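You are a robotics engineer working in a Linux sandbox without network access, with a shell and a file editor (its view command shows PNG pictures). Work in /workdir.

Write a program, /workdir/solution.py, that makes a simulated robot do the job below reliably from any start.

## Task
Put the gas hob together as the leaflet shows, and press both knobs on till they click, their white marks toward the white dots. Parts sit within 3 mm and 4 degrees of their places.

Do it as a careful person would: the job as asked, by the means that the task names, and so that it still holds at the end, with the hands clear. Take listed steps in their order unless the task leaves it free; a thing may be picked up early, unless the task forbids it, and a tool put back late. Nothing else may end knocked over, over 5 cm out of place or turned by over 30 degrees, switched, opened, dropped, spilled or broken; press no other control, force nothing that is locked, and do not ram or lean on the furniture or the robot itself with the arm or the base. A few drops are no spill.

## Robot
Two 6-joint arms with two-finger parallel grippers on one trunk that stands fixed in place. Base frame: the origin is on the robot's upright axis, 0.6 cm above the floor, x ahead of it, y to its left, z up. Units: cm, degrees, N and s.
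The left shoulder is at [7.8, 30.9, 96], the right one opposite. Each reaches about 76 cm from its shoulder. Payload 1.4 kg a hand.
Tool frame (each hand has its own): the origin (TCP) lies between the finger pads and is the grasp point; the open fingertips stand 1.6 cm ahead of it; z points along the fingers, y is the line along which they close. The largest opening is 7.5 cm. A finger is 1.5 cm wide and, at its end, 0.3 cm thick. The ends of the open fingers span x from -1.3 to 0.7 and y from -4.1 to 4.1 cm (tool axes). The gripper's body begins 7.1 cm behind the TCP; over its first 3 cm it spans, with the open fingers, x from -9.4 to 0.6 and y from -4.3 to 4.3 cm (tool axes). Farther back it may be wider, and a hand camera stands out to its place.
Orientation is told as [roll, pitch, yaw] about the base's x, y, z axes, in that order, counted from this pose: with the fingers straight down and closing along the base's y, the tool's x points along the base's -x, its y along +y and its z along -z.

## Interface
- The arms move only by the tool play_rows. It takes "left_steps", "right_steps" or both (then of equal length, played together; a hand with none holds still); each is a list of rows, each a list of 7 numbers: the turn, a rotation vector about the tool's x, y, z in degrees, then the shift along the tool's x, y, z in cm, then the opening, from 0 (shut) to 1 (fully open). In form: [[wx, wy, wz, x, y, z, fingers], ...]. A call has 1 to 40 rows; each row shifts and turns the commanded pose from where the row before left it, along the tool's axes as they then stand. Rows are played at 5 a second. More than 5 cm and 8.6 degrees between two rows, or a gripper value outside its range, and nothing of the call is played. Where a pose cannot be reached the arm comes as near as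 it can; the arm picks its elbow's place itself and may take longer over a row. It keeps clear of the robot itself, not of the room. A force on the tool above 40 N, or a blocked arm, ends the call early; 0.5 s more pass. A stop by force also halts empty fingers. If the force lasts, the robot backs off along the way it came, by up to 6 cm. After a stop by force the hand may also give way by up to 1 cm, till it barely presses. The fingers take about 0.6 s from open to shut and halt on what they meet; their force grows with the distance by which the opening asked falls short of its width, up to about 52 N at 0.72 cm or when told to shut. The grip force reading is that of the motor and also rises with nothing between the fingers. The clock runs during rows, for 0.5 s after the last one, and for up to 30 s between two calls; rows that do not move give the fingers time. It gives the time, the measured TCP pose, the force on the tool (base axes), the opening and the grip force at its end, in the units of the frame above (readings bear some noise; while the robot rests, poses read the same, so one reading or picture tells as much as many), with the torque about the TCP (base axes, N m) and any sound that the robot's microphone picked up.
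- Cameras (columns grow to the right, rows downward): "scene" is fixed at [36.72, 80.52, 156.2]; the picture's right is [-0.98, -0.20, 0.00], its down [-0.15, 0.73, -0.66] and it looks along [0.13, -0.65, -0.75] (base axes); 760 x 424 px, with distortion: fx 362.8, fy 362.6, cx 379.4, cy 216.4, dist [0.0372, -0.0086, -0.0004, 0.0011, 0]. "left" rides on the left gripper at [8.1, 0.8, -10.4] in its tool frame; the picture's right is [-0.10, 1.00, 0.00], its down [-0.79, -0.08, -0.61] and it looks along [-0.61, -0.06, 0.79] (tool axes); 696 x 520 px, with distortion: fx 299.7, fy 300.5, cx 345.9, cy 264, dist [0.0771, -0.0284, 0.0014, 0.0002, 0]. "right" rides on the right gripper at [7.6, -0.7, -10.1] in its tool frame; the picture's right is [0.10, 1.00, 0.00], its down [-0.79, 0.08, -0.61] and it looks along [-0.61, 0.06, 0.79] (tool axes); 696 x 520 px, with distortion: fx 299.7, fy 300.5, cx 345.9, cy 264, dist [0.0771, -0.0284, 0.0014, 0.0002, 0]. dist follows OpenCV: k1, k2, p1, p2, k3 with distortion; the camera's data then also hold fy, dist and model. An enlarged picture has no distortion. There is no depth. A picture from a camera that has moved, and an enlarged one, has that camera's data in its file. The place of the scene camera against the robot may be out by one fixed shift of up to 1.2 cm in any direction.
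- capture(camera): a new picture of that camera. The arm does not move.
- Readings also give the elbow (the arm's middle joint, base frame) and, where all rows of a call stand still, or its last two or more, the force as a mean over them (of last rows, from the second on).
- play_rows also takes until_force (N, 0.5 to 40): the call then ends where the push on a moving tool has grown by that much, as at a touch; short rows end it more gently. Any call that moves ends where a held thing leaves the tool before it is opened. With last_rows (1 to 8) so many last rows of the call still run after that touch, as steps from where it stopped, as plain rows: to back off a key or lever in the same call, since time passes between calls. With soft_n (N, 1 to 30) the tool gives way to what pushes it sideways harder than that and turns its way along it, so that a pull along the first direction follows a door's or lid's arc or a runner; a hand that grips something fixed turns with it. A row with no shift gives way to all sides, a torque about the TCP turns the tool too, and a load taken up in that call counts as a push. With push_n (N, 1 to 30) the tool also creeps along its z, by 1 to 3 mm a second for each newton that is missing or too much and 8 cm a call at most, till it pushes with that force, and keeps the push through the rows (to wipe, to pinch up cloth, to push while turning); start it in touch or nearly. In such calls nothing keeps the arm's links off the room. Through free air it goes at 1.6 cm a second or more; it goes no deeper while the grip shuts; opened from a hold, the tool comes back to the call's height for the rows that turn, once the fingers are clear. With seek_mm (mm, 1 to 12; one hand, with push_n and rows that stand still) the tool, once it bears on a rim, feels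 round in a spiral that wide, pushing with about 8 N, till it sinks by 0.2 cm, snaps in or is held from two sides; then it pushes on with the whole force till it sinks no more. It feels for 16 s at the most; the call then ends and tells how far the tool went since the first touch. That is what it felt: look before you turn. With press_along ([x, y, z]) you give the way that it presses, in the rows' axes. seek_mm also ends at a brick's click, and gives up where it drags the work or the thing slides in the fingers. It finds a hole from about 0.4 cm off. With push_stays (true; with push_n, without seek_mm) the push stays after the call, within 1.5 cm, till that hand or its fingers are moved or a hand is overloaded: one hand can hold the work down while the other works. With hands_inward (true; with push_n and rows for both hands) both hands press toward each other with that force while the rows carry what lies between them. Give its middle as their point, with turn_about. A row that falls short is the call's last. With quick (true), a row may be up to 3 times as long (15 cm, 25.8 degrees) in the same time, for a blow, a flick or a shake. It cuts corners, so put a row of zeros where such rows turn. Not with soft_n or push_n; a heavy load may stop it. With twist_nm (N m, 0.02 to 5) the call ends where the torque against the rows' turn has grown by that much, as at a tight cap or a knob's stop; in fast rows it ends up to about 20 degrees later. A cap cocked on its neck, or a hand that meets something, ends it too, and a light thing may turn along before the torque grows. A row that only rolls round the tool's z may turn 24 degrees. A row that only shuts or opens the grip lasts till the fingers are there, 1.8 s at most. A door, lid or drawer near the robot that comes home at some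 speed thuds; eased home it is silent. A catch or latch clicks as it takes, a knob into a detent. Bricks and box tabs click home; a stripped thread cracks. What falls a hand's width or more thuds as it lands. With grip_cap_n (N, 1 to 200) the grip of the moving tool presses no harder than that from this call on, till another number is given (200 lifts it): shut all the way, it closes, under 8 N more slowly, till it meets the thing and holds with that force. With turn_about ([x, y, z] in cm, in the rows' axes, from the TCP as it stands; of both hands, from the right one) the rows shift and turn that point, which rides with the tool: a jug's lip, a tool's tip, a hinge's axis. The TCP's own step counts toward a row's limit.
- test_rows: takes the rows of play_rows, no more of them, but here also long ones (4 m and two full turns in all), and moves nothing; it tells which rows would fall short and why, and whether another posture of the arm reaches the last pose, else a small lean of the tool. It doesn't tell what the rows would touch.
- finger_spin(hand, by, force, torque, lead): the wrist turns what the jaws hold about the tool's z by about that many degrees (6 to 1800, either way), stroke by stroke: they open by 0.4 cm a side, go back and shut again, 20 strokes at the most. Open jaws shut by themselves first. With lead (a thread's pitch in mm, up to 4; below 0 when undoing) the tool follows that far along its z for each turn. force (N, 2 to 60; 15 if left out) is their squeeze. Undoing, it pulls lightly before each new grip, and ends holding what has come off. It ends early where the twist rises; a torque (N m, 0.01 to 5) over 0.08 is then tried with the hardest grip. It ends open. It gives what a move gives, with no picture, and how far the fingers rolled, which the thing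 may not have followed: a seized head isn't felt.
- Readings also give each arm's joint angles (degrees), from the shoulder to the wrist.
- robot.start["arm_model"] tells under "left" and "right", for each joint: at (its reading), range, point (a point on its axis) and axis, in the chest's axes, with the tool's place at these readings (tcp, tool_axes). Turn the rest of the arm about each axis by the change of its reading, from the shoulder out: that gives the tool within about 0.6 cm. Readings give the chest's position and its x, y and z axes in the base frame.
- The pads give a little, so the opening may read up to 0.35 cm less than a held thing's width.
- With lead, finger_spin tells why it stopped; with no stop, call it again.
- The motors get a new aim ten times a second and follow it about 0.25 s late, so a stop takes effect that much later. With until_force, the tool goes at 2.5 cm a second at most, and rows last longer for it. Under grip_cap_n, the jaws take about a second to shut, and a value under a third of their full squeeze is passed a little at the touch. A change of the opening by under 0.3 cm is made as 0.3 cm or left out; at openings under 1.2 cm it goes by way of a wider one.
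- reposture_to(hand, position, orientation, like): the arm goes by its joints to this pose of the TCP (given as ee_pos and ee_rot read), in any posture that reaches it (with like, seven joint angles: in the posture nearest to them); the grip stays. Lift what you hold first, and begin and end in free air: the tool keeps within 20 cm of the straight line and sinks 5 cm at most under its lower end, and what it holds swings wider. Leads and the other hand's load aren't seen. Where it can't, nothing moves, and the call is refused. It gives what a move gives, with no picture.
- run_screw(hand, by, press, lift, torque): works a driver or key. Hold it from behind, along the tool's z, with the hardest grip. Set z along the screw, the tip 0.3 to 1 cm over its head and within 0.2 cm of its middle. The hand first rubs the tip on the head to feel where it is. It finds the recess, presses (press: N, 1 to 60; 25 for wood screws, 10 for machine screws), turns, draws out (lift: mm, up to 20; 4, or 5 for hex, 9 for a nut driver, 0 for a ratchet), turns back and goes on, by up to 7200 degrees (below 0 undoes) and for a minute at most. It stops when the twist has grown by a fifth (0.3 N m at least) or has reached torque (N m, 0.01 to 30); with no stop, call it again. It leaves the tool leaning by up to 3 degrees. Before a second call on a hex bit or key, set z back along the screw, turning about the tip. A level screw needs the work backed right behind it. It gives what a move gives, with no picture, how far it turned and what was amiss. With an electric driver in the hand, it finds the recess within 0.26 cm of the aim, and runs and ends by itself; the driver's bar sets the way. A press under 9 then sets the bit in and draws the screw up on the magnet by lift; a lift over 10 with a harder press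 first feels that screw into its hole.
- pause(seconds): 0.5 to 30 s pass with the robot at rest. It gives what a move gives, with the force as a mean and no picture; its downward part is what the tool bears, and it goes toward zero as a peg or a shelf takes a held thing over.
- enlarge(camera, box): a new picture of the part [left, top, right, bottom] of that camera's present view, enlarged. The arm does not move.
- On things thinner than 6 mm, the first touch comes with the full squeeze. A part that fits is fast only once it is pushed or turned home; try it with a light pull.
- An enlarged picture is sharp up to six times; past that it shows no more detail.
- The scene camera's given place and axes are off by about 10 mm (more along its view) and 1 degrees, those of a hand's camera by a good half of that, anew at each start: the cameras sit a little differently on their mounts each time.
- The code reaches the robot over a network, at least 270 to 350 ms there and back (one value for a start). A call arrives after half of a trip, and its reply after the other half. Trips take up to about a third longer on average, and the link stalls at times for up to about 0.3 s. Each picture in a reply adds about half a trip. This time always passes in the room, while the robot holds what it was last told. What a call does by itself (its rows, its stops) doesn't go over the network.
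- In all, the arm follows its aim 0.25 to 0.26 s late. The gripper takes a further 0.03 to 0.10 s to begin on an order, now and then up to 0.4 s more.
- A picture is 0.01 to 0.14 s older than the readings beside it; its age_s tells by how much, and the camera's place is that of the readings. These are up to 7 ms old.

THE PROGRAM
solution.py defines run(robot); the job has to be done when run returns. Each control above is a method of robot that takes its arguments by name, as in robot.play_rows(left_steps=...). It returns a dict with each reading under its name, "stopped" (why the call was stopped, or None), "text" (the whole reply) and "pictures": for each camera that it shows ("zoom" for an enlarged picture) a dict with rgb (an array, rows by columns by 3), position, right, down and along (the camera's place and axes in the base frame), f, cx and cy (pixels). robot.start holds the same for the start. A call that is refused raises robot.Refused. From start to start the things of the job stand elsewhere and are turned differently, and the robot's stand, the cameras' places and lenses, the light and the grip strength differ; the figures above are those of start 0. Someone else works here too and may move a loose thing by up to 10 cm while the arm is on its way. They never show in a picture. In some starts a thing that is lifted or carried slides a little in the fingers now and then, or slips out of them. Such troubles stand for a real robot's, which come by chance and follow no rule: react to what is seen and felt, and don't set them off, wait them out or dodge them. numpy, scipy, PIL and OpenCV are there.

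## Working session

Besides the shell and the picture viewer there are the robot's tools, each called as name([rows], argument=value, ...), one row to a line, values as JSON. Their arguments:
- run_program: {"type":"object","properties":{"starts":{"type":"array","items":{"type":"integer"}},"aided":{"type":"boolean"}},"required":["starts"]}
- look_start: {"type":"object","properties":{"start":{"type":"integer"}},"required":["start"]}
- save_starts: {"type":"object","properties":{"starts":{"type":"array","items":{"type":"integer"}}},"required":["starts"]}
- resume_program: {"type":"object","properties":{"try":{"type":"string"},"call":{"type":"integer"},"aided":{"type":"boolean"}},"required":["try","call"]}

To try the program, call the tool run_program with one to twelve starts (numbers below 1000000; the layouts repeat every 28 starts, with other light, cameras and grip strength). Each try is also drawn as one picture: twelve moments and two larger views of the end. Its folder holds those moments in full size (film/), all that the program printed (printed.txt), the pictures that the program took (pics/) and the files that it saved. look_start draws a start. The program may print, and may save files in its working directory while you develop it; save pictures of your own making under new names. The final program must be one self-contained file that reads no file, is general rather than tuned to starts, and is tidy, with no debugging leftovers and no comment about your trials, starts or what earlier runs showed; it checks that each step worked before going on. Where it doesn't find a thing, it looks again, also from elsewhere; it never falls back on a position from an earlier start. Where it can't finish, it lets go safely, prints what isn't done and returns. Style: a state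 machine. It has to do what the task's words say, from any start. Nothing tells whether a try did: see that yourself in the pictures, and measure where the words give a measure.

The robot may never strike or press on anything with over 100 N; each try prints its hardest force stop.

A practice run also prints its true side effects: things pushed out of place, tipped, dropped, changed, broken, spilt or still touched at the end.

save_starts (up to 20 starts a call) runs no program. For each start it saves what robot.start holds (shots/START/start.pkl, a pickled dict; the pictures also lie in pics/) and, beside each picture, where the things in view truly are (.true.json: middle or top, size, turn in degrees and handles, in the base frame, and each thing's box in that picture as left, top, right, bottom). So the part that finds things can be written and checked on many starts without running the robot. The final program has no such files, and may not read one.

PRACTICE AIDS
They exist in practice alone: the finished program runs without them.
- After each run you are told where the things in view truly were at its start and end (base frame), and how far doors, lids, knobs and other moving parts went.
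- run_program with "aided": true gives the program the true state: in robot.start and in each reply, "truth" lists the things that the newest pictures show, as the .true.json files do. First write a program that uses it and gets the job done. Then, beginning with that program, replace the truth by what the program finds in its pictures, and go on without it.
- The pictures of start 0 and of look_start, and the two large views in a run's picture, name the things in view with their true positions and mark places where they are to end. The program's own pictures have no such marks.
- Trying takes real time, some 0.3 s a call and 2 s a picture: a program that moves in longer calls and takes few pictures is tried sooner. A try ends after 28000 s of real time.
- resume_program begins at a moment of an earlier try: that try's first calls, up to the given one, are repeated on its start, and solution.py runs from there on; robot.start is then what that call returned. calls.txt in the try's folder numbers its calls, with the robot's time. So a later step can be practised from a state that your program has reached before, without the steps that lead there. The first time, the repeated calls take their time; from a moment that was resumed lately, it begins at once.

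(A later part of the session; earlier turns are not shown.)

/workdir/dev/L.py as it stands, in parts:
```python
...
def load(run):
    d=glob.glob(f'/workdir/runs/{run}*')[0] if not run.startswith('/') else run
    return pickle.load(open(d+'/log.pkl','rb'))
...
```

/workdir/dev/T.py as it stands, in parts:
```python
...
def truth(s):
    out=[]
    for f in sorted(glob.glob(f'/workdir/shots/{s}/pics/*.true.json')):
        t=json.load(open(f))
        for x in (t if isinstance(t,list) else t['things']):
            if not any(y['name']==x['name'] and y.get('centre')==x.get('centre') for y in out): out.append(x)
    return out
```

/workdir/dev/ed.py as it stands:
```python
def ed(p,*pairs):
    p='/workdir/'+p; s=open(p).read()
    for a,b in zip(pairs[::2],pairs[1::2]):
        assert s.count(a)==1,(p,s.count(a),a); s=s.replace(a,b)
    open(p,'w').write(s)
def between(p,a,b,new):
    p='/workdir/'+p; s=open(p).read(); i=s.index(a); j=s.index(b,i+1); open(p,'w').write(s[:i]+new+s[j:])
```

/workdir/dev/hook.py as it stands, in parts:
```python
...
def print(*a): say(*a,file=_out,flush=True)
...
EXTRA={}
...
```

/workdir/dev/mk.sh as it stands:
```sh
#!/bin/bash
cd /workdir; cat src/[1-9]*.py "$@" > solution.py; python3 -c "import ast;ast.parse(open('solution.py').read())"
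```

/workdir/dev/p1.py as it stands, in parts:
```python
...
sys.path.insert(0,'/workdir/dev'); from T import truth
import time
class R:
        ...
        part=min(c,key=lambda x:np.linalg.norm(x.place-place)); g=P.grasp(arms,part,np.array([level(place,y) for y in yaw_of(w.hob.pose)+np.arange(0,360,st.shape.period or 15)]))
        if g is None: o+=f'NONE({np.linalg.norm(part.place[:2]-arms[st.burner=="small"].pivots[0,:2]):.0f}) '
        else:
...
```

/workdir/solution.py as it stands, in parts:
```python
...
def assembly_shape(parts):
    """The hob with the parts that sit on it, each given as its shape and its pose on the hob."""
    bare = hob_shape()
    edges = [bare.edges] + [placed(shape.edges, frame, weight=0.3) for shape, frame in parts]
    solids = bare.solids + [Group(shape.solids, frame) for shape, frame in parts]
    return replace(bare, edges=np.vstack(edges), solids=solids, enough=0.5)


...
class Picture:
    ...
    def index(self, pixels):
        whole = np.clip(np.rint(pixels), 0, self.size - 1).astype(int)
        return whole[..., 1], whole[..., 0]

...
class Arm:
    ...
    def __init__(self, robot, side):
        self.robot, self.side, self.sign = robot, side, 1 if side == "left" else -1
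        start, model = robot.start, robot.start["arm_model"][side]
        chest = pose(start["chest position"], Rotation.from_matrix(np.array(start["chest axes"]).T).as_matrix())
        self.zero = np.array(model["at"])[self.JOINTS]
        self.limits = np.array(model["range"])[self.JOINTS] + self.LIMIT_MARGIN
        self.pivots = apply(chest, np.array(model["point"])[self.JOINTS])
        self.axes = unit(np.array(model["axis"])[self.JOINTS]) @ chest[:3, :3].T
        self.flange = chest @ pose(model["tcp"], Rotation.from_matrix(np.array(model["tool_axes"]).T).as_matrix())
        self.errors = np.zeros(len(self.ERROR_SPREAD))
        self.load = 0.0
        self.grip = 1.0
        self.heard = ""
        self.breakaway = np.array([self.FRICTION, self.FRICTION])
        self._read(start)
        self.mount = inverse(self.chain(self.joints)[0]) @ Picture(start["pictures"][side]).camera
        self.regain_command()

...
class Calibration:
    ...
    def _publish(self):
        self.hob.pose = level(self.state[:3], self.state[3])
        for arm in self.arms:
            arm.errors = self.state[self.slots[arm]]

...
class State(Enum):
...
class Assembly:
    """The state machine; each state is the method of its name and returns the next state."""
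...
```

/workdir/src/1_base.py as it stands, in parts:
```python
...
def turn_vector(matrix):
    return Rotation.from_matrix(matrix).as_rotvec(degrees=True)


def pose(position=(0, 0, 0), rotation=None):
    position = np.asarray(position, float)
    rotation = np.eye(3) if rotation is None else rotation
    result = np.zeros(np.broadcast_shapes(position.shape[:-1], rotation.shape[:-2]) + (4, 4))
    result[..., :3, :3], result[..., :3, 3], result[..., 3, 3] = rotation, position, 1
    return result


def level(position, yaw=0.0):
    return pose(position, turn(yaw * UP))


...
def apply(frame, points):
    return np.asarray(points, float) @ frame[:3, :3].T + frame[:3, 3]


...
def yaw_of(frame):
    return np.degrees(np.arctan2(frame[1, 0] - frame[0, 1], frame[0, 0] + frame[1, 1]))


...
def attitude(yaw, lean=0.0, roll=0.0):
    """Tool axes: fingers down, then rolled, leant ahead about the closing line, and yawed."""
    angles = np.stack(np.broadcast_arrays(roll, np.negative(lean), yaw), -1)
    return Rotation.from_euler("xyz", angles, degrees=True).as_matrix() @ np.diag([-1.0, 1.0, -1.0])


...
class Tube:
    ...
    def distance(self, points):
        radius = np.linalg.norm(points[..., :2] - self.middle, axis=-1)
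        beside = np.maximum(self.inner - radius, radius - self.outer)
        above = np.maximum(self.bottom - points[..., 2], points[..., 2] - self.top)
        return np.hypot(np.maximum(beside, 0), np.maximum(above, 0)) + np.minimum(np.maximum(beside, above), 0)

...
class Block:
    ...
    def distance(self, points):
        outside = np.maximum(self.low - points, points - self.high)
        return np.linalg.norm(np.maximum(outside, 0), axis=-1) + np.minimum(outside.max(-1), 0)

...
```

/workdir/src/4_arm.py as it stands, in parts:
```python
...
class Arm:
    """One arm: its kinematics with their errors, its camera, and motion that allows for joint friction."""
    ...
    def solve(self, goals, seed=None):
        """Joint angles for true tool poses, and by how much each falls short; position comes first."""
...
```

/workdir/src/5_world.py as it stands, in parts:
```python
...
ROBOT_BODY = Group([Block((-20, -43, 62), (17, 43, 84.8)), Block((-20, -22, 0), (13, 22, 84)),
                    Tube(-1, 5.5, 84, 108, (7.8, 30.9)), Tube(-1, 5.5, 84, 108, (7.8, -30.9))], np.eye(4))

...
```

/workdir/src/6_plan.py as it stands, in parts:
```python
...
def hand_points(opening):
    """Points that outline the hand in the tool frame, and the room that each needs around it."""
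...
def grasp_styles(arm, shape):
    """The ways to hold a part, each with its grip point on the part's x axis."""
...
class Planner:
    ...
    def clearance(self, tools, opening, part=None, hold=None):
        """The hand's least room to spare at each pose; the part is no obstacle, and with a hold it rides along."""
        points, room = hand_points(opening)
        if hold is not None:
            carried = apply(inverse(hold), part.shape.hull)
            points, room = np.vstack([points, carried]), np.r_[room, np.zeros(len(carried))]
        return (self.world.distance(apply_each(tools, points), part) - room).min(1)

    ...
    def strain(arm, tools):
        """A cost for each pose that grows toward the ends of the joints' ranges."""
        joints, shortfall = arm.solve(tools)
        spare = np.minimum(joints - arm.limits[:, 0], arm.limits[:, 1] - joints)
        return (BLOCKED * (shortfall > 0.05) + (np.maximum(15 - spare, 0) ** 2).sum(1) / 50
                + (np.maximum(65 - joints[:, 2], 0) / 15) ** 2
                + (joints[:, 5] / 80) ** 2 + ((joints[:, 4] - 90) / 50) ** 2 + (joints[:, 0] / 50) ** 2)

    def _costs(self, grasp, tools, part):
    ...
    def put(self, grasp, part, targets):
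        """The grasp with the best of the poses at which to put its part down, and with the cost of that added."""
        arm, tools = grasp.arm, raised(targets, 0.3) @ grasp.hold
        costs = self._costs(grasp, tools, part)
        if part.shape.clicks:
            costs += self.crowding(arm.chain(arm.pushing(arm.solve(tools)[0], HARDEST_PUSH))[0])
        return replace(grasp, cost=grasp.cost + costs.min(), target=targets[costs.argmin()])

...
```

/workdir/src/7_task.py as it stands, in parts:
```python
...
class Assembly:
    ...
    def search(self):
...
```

```bash
cd /workdir && cat > /tmp/e.py <<'EOF'
exec(open('dev/ed.py').read())
ed('dev/p1.py','        if g is None:','''        if os.environ.get('V','#') in st.name:
            tg=np.array([level(place,y) for y in yaw_of(w.hob.pose)+np.arange(0,360,st.shape.period or 15)])
            print(st.name,part.place,yaw_of(part.pose),place)
            for sty in grasp_styles(arms[st.burner=='small'],part.shape):
                holds=np.array([level((0,0,0),b) for b in sty.grip.bearings])@sty.hold; tk=P._costs(sty,part.pose@holds,part); k=tk.argmin()
                if tk[k]<1100 and P.strain(sty.arm,part.pose@holds)[k]<1000:
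                    e=Rotation.from_matrix(holds[k][:3,:3]@np.diag([-1,1,-1.])).as_euler('xyz',degrees=True).round()
                    print('  ',sty.grip.radius,e,f'{sty.cost:.1f} take {tk[k]:.1f} room {P.clearance(part.pose@holds[k:k+1],sty.opening,part)[0]:.2f} put {P.put(replace(sty,hold=holds[k],cost=0),part,tg).cost:.1f}',sty.arm.solve(part.pose@holds[k])[0].round())
        if g is None:''','import time','import time,os')
EOF
python3 /tmp/e.py; V="knob (large" python3 dev/p1.py 1 13; V="knob (small" python3 dev/p1.py 0 24;  V="small burner base" python3 dev/p1.py 8; python3 -c "
import pickle; print(pickle.load(open('shots/0/start.pkl','rb'))['arm_model']['left']['range'])"
```

```text
knob (large burner) [24.  34.7 74.6] -59.99999999999999 [28.73 10.76 80.5 ]
   0 [0. 0. 0.] 2.2 take 1026.9 room -0.23 put 0.8 [ -3.   9. 151.  20.  90. -63.]
   0 [   0.  -15. -180.] 0.0 take 8.7 room 0.25 put 1008.3 [-14.   6. 153.  26. 104. 107.]
   0 [  0. -28.   0.] 1.7 take 51.4 room -0.09 put 8.2 [-28.   4. 156.  19.  62. -88.]
 1 15:1 15:1 w15:3 22:1 15:1 w15:3 15:1 15:2 w15:1 w15:1 28:61 -0:4  7s
knob (large burner) [23.6 29.6 74.9] -23.000000000000004 [28.83  4.95 80.8 ]
   0 [0. 0. 0.] 2.2 take 61.0 room -0.13 put 2.2 [  6.  11. 147.  22.  90. -17.]
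13 33:4 15:1 w15:4 42:9 15:1 w15:3 15:1 15:1 w15:1 w15:1 -0:66 NONE(31)  7s
knob (small burner) [ 38.2 -21.   73.8] -103.00000000000001 [41.53  3.55 79.7 ]
   0 [0. 0. 0.] 2.2 take 6.3 room 0.75 put 9.7 [  9.  29. 123.  28.  90. 112.]
   0 [   0.    0. -180.] 2.2 take 0.7 room 0.58 put 1007.5 [ 22.  36. 111.  33.  90. -55.]
   0 [   0.   -8. -180.] 0.5 take 0.7 room 0.75 put 1007.9 [ 18.  32. 117.  27.  83. -58.]
   0 [   0.  -15. -180.] 0.0 take 0.7 room 0.74 put 1011.2 [ 15.  29. 121.  23.  77. -61.]
   0 [0. 8. 0.] 5.3 take 4.1 room 0.75 put 1016.0 [  4.  29. 126.  22.  82. 108.]
   0 [   0.  -22. -180.] 0.5 take 0.8 room 0.74 put 1014.1 [ 12.  28. 124.  19.  70. -64.]
   0 [ 0. 16.  0.] 9.6 take 2.7 room 0.75 put 1016.0 [  0.  30. 129.  18.  74. 104.]
   0 [   0.  -28. -180.] 1.7 take 1.0 room 0.74 put 1014.1 [  9.  27. 127.  15.  64. -66.]
   0 [ 0. 24.  0.] 15.2 take 2.0 room 0.75 put 1016.0 [ -4.  32. 130.  14.  66. 100.]
   0 [   0.  -33. -180.] 3.2 take 1.1 room 0.74 put 1014.1 [  6.  27. 129.  13.  59. -68.]
   0 [   0.  -38. -180.] 5.3 take 1.3 room 0.74 put 1014.2 [  3.  27. 130.  10.  54. -70.]
   0 [   0.  -42. -180.] 7.3 take 1.4 room 0.74 put 1014.2 [  1.  28. 131.   9.  50. -71.]
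   0 [   0.  -46. -180.] 9.6 take 1.6 room 0.74 put 1014.2 [ -1.  29. 132.   7.  45. -73.]
 0 22:1 w22r22:14 w15r32:12 28:3 22:1 w28:5 22:2 22:3 w15:1 w15:1 15:1 -0:18  8s
knob (small burner) [ 29.5 -21.3  75.1] -105.00000000000001 [34.8  3.2 81. ]
   0 [   0.    0. -180.] 2.2 take 0.7 room 0.35 put 1007.7 [ 28.  21. 132.  27.  90. -47.]
   0 [   0.   -8. -180.] 0.5 take 0.7 room 0.35 put 1007.6 [ 24.  16. 138.  21.  84. -51.]
   0 [   0.  -15. -180.] 0.0 take 0.7 room 0.35 put 1007.6 [ 20.  13. 142.  16.  78. -54.]
   0 [0. 8. 0.] 5.3 take 6.1 room 0.30 put 1034.9 [  6.  12. 148.  17.  83. 111.]
   0 [   0.  -22. -180.] 0.5 take 0.8 room 0.35 put 1008.6 [ 15.  11. 146.  12.  71. -58.]
   0 [ 0. 16.  0.] 9.6 take 3.7 room 0.28 put 1007.5 [ -0.  14. 151.  11.  75. 105.]
   0 [   0.  -28. -180.] 1.7 take 0.9 room 0.35 put 1010.8 [ 11.  10. 149.   9.  65. -61.]
   0 [ 0. 24.  0.] 15.2 take 3.1 room 0.21 put 1007.5 [ -6.  17. 152.   7.  66. 100.]
   0 [   0.  -33. -180.] 3.2 take 1.0 room 0.35 put 1012.3 [  8.  10. 151.   6.  60. -64.]
   0 [   0.  -38. -180.] 5.3 take 1.2 room 0.36 put 1012.3 [  4.  10. 152.   3.  54. -66.]
   0 [   0.  -42. -180.] 7.3 take 1.4 room 0.36 put 1012.3 [  1.  11. 153.   2.  50. -69.]
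   0 [   0.  -46. -180.] 9.6 take 1.7 room 0.36 put 1012.3 [ -2.  13. 154.   0.  46. -71.]
24 15:1 22:1 w22:4 38:7 15:1 w15:3 15:1 15:2 w15:1 w15:1 8:1 X22:16  7s
small burner base (small burner) [74.6 -6.9 74.2] -69.0 [52.87  3.24 80.3 ]
   2.65 [ 44.   0. -15.] 13.7 take 4.0 room 0.89 put 5.6 [18. 78. 42. 16. 98. 98.]
   2.65 [50.  0. -0.] 14.2 take 2.6 room 0.45 put 18.4 [14. 78. 47.  5. 84. 85.]
   2.65 [ 44.  -8. -15.] 11.9 take 5.4 room 0.35 put 4.4 [ 19.  80.  38.  20. 105.  94.]
   2.65 [ -50.   -8. -150.] 12.5 take 14.9 room 0.76 put 17.5 [  13.   84.   31.   24.   57. -112.]
   2.65 [ -44.  -15. -165.] 11.4 take 12.3 room 0.47 put 4.4 [ 15.  84.  28.  27.  65. -95.]
 8 w15r22:10 15:1 w15:4 w8r44:22 33:4 w15:3 15:1 28:5 w22:2 w15:1 -0:3 15:1  10s
[[-148.0, 173.0], [-88.0, 118.0], [0.0, 0.0], [2.0, 175.0], [-88.0, 88.0], [2.0, 178.0], [-118.0, 118.0]]
```

```bash
cd /workdir && sed -i 's/if tk\[k\]<1100 and /if tk[k]<float(os.environ.get("M",1100)) and /' dev/p1.py; M=1e9 V="knob (large" python3 dev/p1.py 13; python3 - <<'EOF'
import sys; sys.path.insert(0,'/workdir/dev'); from T import truth
for x in truth(13): print(x['name'],x['centre'],x['yaw'])
EOF
```

```text
knob (large burner) [23.6 29.6 74.9] -23.000000000000004 [28.83  4.95 80.8 ]
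   0 [0. 0. 0.] 2.2 take 61.0 room -0.13 put 2.2 [  6.  11. 147.  22.  90. -17.]
   0 [ 0. -8.  0.] 0.5 take 5311.9 room -1.43 put 6.5 [  3.   4. 155.  14.  87. -19.]
   0 [  0. -15.   0.] 0.0 take 5488.0 room -2.34 put 7.1 [  1.  -2. 161.   7.  84. -21.]
   0 [0. 8. 0.] 5.3 take 2042.7 room -0.41 put 1032.8 [  7.  19. 140.  29.  92. -15.]
   0 [  0. -22.   0.] 0.5 take 5624.4 room -3.04 put 10.0 [ -2.  -8. 167.   1.  81. -24.]
   0 [ 0. 16.  0.] 9.6 take 4125.1 room -1.04 put 4079.4 [  9.  26. 132.  37.  94. -14.]
   0 [ 0. 24.  0.] 15.2 take 5295.9 room -1.81 put 5163.4 [ 10.  34. 125.  45.  95. -12.]
13 33:4 15:1 w15:4 42:9 15:1 w15:3 15:1 15:1 w15:1 w15:1 -0:66 NONE(31)  7s
gas hob [40.4, 3.2, 78.4] -76.0
drip plate [44.8, 47.7, 75.5] 102.0
large burner base [59.2, 35.2, 75.8] -88.0
large flame ring [41.1, 33.7, 75.8] 102.0
large burner cap [31.8, 31.5, 75.7] 102.0
pan support [26.2, 43.8, 77.9] -78.0
drip plate [65.6, -36.1, 75.5] 101.0
small burner base [70.4, -20.5, 76.2] -59.0
small flame ring [53.7, -24.4, 75.8] -49.0
small burner cap [45.6, -26.6, 75.7] 18.0
pan support [47.0, -39.8, 77.9] -79.0
gas knob [23.6, 29.6, 76.1] -113.0
gas knob [37.2, -26.6, 76.1] 119.0
cream burner tray [35.9, 41.6, 75.2] -78.0
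purple burner tray [55.0, -33.9, 75.2] -79.0
```

```bash
cd /workdir && cat > dev/e11.py <<'EOF'

def run(robot):
    arm=Arm(robot,'left')
    def ok(g):
        now=arm.aim; row=np.r_[turn_vector(now[:3,:3].T@g[:3,:3]),(g[:3,3]-now[:3,3])@now[:3,:3],1].tolist()
        return 'short' not in robot.test_rows(left_steps=[row])['text']
    P,room=hand_points(0)
    for y,yaw,lean in ((30,-20,0),(35,-60,0),(35,0,-5),(10,0,5),(20,-20,0),(44,30,0)):
        o=''
        for z in (74,77,80,84,90):
            lo,hi=14,34
            for _ in range(6):
                m=(lo+hi)/2
                if ok(pose((m,y,z),attitude(yaw,lean))): hi=m
                else: lo=m
            g=pose((hi,y,z),attitude(yaw,lean)); d=ROBOT_BODY.distance(apply(g,P))-room
            o+=f' | z{z} x{hi:.1f} d{d.min():.1f} i{d.argmin()}'
        print(y,yaw,lean,o)
EOF
dev/mk.sh dev/e11.py
```

```text
(no output)
```

resume_program(try="018_start13", call=1)

```text
start 13: the program crashed; ended at 1 s after 0 calls; force stops 0; side effects: none; picture: runs/019_start13/film.png
truly, at the start (base frame, cm): gas hob middle [40.4, 3.2, 78.4], turned -76.0 degrees; drip plate middle [44.8, 47.7, 75.5], turned 102.0 degrees; large burner base middle [59.2, 35.2, 75.8], turned -88.0 degrees; large flame ring middle [41.1, 33.7, 75.8], turned 102.0 degrees; large burner cap middle [31.8, 31.5, 75.7], turned 102.0 degrees; pan support middle [26.2, 43.8, 77.9], turned -78.0 degrees; drip plate middle [65.6, -36.1, 75.5], turned 101.0 degrees; small burner base middle [70.4, -20.5, 76.2], turned -59.0 degrees; small flame ring middle [53.7, -24.4, 75.8], turned -49.0 degrees; small burner cap middle [45.6, -26.6, 75.7], turned 18.0 degrees; pan support middle [47.0, -39.8, 77.9],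 turned -79.0 degrees; gas knob middle [23.6, 29.6, 76.1], turned -113.0 degrees; gas knob middle [37.2, -26.6, 76.1], turned 119.0 degrees; cream burner tray middle [35.9, 41.6, 75.2], turned -78.0 degrees; purple burner tray middle [55.0, -33.9, 75.2], turned -79.0 degrees
truly, at the end (base frame, cm): gas hob middle [40.4, 3.2, 78.4], turned -76.0 degrees; drip plate middle [44.8, 47.7, 75.5], turned 102.0 degrees; large burner base middle [59.2, 35.2, 75.8], turned -88.0 degrees; large flame ring middle [41.1, 33.7, 75.8], turned 102.0 degrees; large burner cap middle [31.8, 31.5, 75.7], turned 102.0 degrees; pan support middle [26.2, 43.8, 77.9], turned -78.0 degrees; drip plate middle [65.6, -36.1, 75.5], turned 101.0 degrees; small burner base middle [70.4, -20.5, 76.2], turned -59.0 degrees; small flame ring middle [53.7, -24.4, 75.8], turned -49.0 degrees; small burner cap middle [45.6, -26.6, 75.7], turned 18.0 degrees; pan support middle [47.0, -39.8, 77.9], turned -79.0 degrees; gas knob middle [23.6, 29.6, 76.1], turned -113.0 degrees; gas knob middle [37.2, -26.6, 76.1], turned 119.0 degrees; cream burner tray middle [35.9, 41.6, 75.2], turned -78.0 degrees; purple burner tray middle [55.0, -33.9, 75.2], turned -79.0 degrees
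Traceback (most recent call last):
  File "solution.py", line 1629, in run
    arm=Arm(robot,'left')
  File "solution.py", line 632, in __init__
    self.mount = inverse(self.chain(self.joints)[0]) @ Picture(start["pictures"][side]).camera
                                                               ~~~~~~~~~~~~~~~~~^^^^^^
KeyError: 'left'
```

```bash
cd /workdir && head -5 runs/017_start13/calls.txt; tail -2 runs/017_start13/calls.txt; cat >> dev/hook.py <<'EOF'
# ---- snapshots for resuming
class _Count:
    def __init__(s,r): s._r=r; s.n=0; s.start=r.start; s.Refused=r.Refused
    def __getattr__(s,k):
        f=getattr(s._r,k)
        def g(**a): s.n+=1; return f(**a)
        return g
RESUME=None
_ai=Assembly.__init__; _ch=Assembly.choose; _fh=Assembly.find_hob
def _ainit(s,robot):
    r=_Count(robot)
    if RESUME: r.start={**RESUME['start'],**{k:v for k,v in robot.start.items() if k not in('pictures','arm_model','chest position','chest axes')}}; r.n=RESUME['n']
    _ai(s,r); s._all=[s.world.leaflet]+s.world.trays+s.world.loose
    EXTRA['start']=dict(r.start,pictures={k:dict(v,rgb=np.zeros_like(v['rgb'])) for k,v in r.start['pictures'].items()})
def _choose(s):
    c=s.calibration; print('   call',s.robot.n)
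    EXTRA[s.robot.n]=dict(n=s.robot.n,state=c.state.copy(),doubt=c.doubt.copy(),arms=[(a.mount.copy(),a.breakaway.copy(),c.postures[a]) for a in s.arms],arm=s.arms.index(s.arm),
        things=[(t.pose,t.sure,t in s.world.loose) for t in s._all],seated=[x.seated for x in s.steps])
    return _ch(s)
def _find(s):
    global RESUME
    R=RESUME
    if not R: return _fh(s)
    RESUME=None; c=s.calibration; c.state,c.doubt=R['state'],R['doubt']; c._publish(); s.uncalibrated=[]; s.arm=s.arms[R['arm']]
    for a,(m,b,p) in zip(s.arms,R['arms']): a.mount,a.breakaway,c.postures[a]=m,b,p
    for t,(p,u,l) in zip(s._all,R['things']):
        t.pose,t.sure=p,u
        if not l and t in s.world.loose: s.world.loose.remove(t)
    for x,p in zip(s.steps,R['seated']): x.seated=p
    d=[(x.shape,x.seated) for x in s.steps if x.seated is not None]
    if d: s.hob.shape=assembly_shape(d)
    s.steps=s.steps[:len(d)+R['more']]
    return State.CHOOSE
Assembly.__init__=_ainit; Assembly.choose=_choose; Assembly.find_hob=_find
EOF
cat > dev/resume.py <<'EOF'
# resume.py run call steps [extra files] : builds solution.py that goes on from that call for so many steps
import sys,pickle,zlib,base64,os
E=pickle.load(open(f'/workdir/runs/{sys.argv[1]}/log.pkl','rb'))['extra']; R=dict(E[int(sys.argv[2])],start=E['start'],more=int(sys.argv[3]))
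open('/tmp/res.py','w').write(f"import zlib,base64\nRESUME=pickle.loads(zlib.decompress(base64.b64decode({base64.b64encode(zlib.compress(pickle.dumps(R)))!r})))\n")
os.system('/workdir/dev/mk.sh dev/hook.py /tmp/res.py '+' '.join(sys.argv[4:]))
EOF
dev/mk.sh dev/e11.py
```

```text
1 1.0 s reposture_to
2 2.2 s reposture_to
3 5.0 s play_rows
4 10.6 s play_rows
5 10.9 s capture
642 1141.3 s play_rows
643 1144.9 s play_rows
```

run_program(starts=[13])

```text
start 13: the program ran to its end; ended at 55 s after 181 calls; force stops 0; side effects: none; picture: runs/020_start13/film.png
truly, at the start (base frame, cm): gas hob middle [40.4, 3.2, 78.4], turned -76.0 degrees; drip plate middle [44.8, 47.7, 75.5], turned 102.0 degrees; large burner base middle [59.2, 35.2, 75.8], turned -88.0 degrees; large flame ring middle [41.1, 33.7, 75.8], turned 102.0 degrees; large burner cap middle [31.8, 31.5, 75.7], turned 102.0 degrees; pan support middle [26.2, 43.8, 77.9], turned -78.0 degrees; drip plate middle [65.6, -36.1, 75.5], turned 101.0 degrees; small burner base middle [70.4, -20.5, 76.2], turned -59.0 degrees; small flame ring middle [53.7, -24.4, 75.8], turned -49.0 degrees; small burner cap middle [45.6, -26.6, 75.7], turned 18.0 degrees; pan support middle [47.0, -39.8, 77.9], turned -79.0 degrees; gas knob middle [23.6, 29.6, 76.1], turned -113.0 degrees; gas knob middle [37.2, -26.6, 76.1], turned 119.0 degrees; cream burner tray middle [35.9, 41.6, 75.2], turned -78.0 degrees; purple burner tray middle [55.0, -33.9, 75.2], turned -79.0 degrees
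truly, at the end (base frame, cm): gas hob middle [40.4, 3.2, 78.4], turned -76.0 degrees; drip plate middle [44.8, 47.7, 75.5], turned 102.0 degrees; large burner base middle [59.2, 35.2, 75.8], turned -88.0 degrees; large flame ring middle [41.1, 33.7, 75.8], turned 102.0 degrees; large burner cap middle [31.8, 31.5, 75.7], turned 102.0 degrees; pan support middle [26.2, 43.8, 77.9], turned -78.0 degrees; drip plate middle [65.6, -36.1, 75.5], turned 101.0 degrees; small burner base middle [70.4, -20.5, 76.2], turned -59.0 degrees; small flame ring middle [53.7, -24.4, 75.8], turned -49.0 degrees; small burner cap middle [45.6, -26.6, 75.7], turned 18.0 degrees; pan support middle [47.0, -39.8, 77.9], turned -79.0 degrees; gas knob middle [23.6, 29.6, 76.1], turned -113.0 degrees; gas knob middle [37.2, -26.6, 76.1], turned 119.0 degrees; cream burner tray middle [35.9, 41.6, 75.2], turned -78.0 degrees; purple burner tray middle [55.0, -33.9, 75.2], turned -79.0 degrees
30 -20 0  | z74 x25.6 d-2.1 i0 | z77 x19.3 d-4.4 i0 | z80 x19.3 d-4.4 i0 | z84 x20.2 d-3.5 i0 | z90 x18.7 d-5.0 i0
35 -60 0  | z74 x22.1 d-2.3 i0 | z77 x22.1 d0.1 i26 | z80 x22.1 d1.6 i26 | z84 x20.6 d2.2 i170 | z90 x18.1 d0.0 i26
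35 0 -5  | z74 x24.6 d-1.8 i0 | z77 x17.8 d-3.8 i0 | z80 x17.1 d-4.2 i0 | z84 x17.8 d-3.8 i0 | z90 x14.3 d-4.7 i0
10 0 5  | z74 x27.8 d-1.1 i0 | z77 x17.8 d-1.5 i26 | z80 x17.8 d-0.8 i227 | z84 x17.1 d-0.6 i127 | z90 x14.3 d3.6 i47
20 -20 0  | z74 x25.6 d-2.1 i0 | z77 x19.9 d-0.8 i2 | z80 x19.9 d0.6 i1 | z84 x19.6 d0.4 i1 | z90 x16.2 d-0.7 i1
44 30 0  | z74 x25.6 d-1.6 i1 | z77 x16.8 d-0.8 i2 | z80 x15.2 d-1.3 i210 | z84 x14.9 d-0.1 i150 | z90 x14.3 d0.2 i0
```

```bash
cd /workdir && sed -i 's/Tube(-1, 5.5, 84, 108/Tube(-1, 4.5, 84, 108/g' src/5_world.py && dev/mk.sh dev/hook.py && cat > dev/held.py <<'EOF'
import re,glob,sys,numpy as np
sc={}
for d in sorted(glob.glob(f'/workdir/runs/{sys.argv[1]}*')):
    for n,l in enumerate(open(d+'/log.txt')):
        m=re.search(r'fit#(\d+) p(\d+) (.*) refit_held<check_hold<(\w+) sc (\S+) n \d+ d \[(.*)\]',l)
        if m:
            v=np.array(m[6].split(),float); sc.setdefault((d[-12:],m[2],m[3],m[4]),[]).append((float(m[5]),n+1,v))
by={}
for k,v in sc.items():
    b=max(v,key=lambda x:x[0]); by.setdefault(k[2],[]).append(b[0]); d=v[0][2]
    if b[0]>v[0][0]+0.03 or np.abs(d[3:]).max()>(0.45 if k[3]=='pick' else 0.12) or np.abs(d[:2]).max()>(6 if k[3]=='pick' else 1.5): print(k,v[0][1],v[0][0],b[0],d)
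for k,v in by.items(): print(k,np.percentile(v,[0,10,50,100]).round(2))
EOF
python3 dev/held.py 017
```

```text
('s/017_start0', '55', 'large burner base', 'pick') 330 0.12 0.87 [-4.44 -1.39 -0.25 -0.2   0.01 -0.21]
('s/017_start0', '165', 'knob', 'seat') 675 0.75 0.75 [-0.31 -1.88 -0.12 -0.01  0.    0.02]
('/017_start15', '55', 'large burner base', 'pick') 319 0.08 0.77 [ 0.01  2.33 -1.68 -0.12 -0.14 -0.32]
('/017_start22', '55', 'large burner base', 'pick') 335 0.08 0.84 [ 0.46 -1.65 -0.01  0.06 -0.03 -0.07]
('/017_start22', '75', 'small burner base', 'pick') 439 0.08 0.83 [ 3.08  0.52 -2.   -0.19 -0.08 -0.01]
('/017_start24', '58', 'large burner base', 'pick') 340 0.8 0.8 [-2.54  6.17 -1.47 -0.17  0.02 -0.05]
('/017_start26', '55', 'large burner base', 'pick') 308 0.17 0.78 [-2.53 -5.83  3.34 -0.29  0.36 -0.18]
('/017_start26', '68', 'small burner base', 'pick') 376 0.09 0.83 [-0.13 -5.76 -2.31 -0.19 -0.16  0.04]
('s/017_start4', '55', 'large burner base', 'pick') 340 0.22 0.83 [ -1.38 -11.59  -1.06  -0.25  -0.03  -0.32]
('s/017_start8', '29', 'drip plate', 'pick') 250 0.79 0.79 [-0.17  3.04  3.86 -0.43  0.52  0.01]
drip plate [0.64 0.72 0.77 0.83]
large burner base [0.76 0.78 0.81 0.87]
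small burner base [0.71 0.75 0.82 0.89]
small flame ring [0.69 0.71 0.79 0.84]
large flame ring [0.78 0.82 0.84 0.86]
large burner cap [0.67 0.69 0.76 0.8 ]
small burner cap [0.64 0.65 0.75 0.8 ]
pan support [0.67 0.7  0.73 0.77]
knob [0.72 0.73 0.77 0.85]
```

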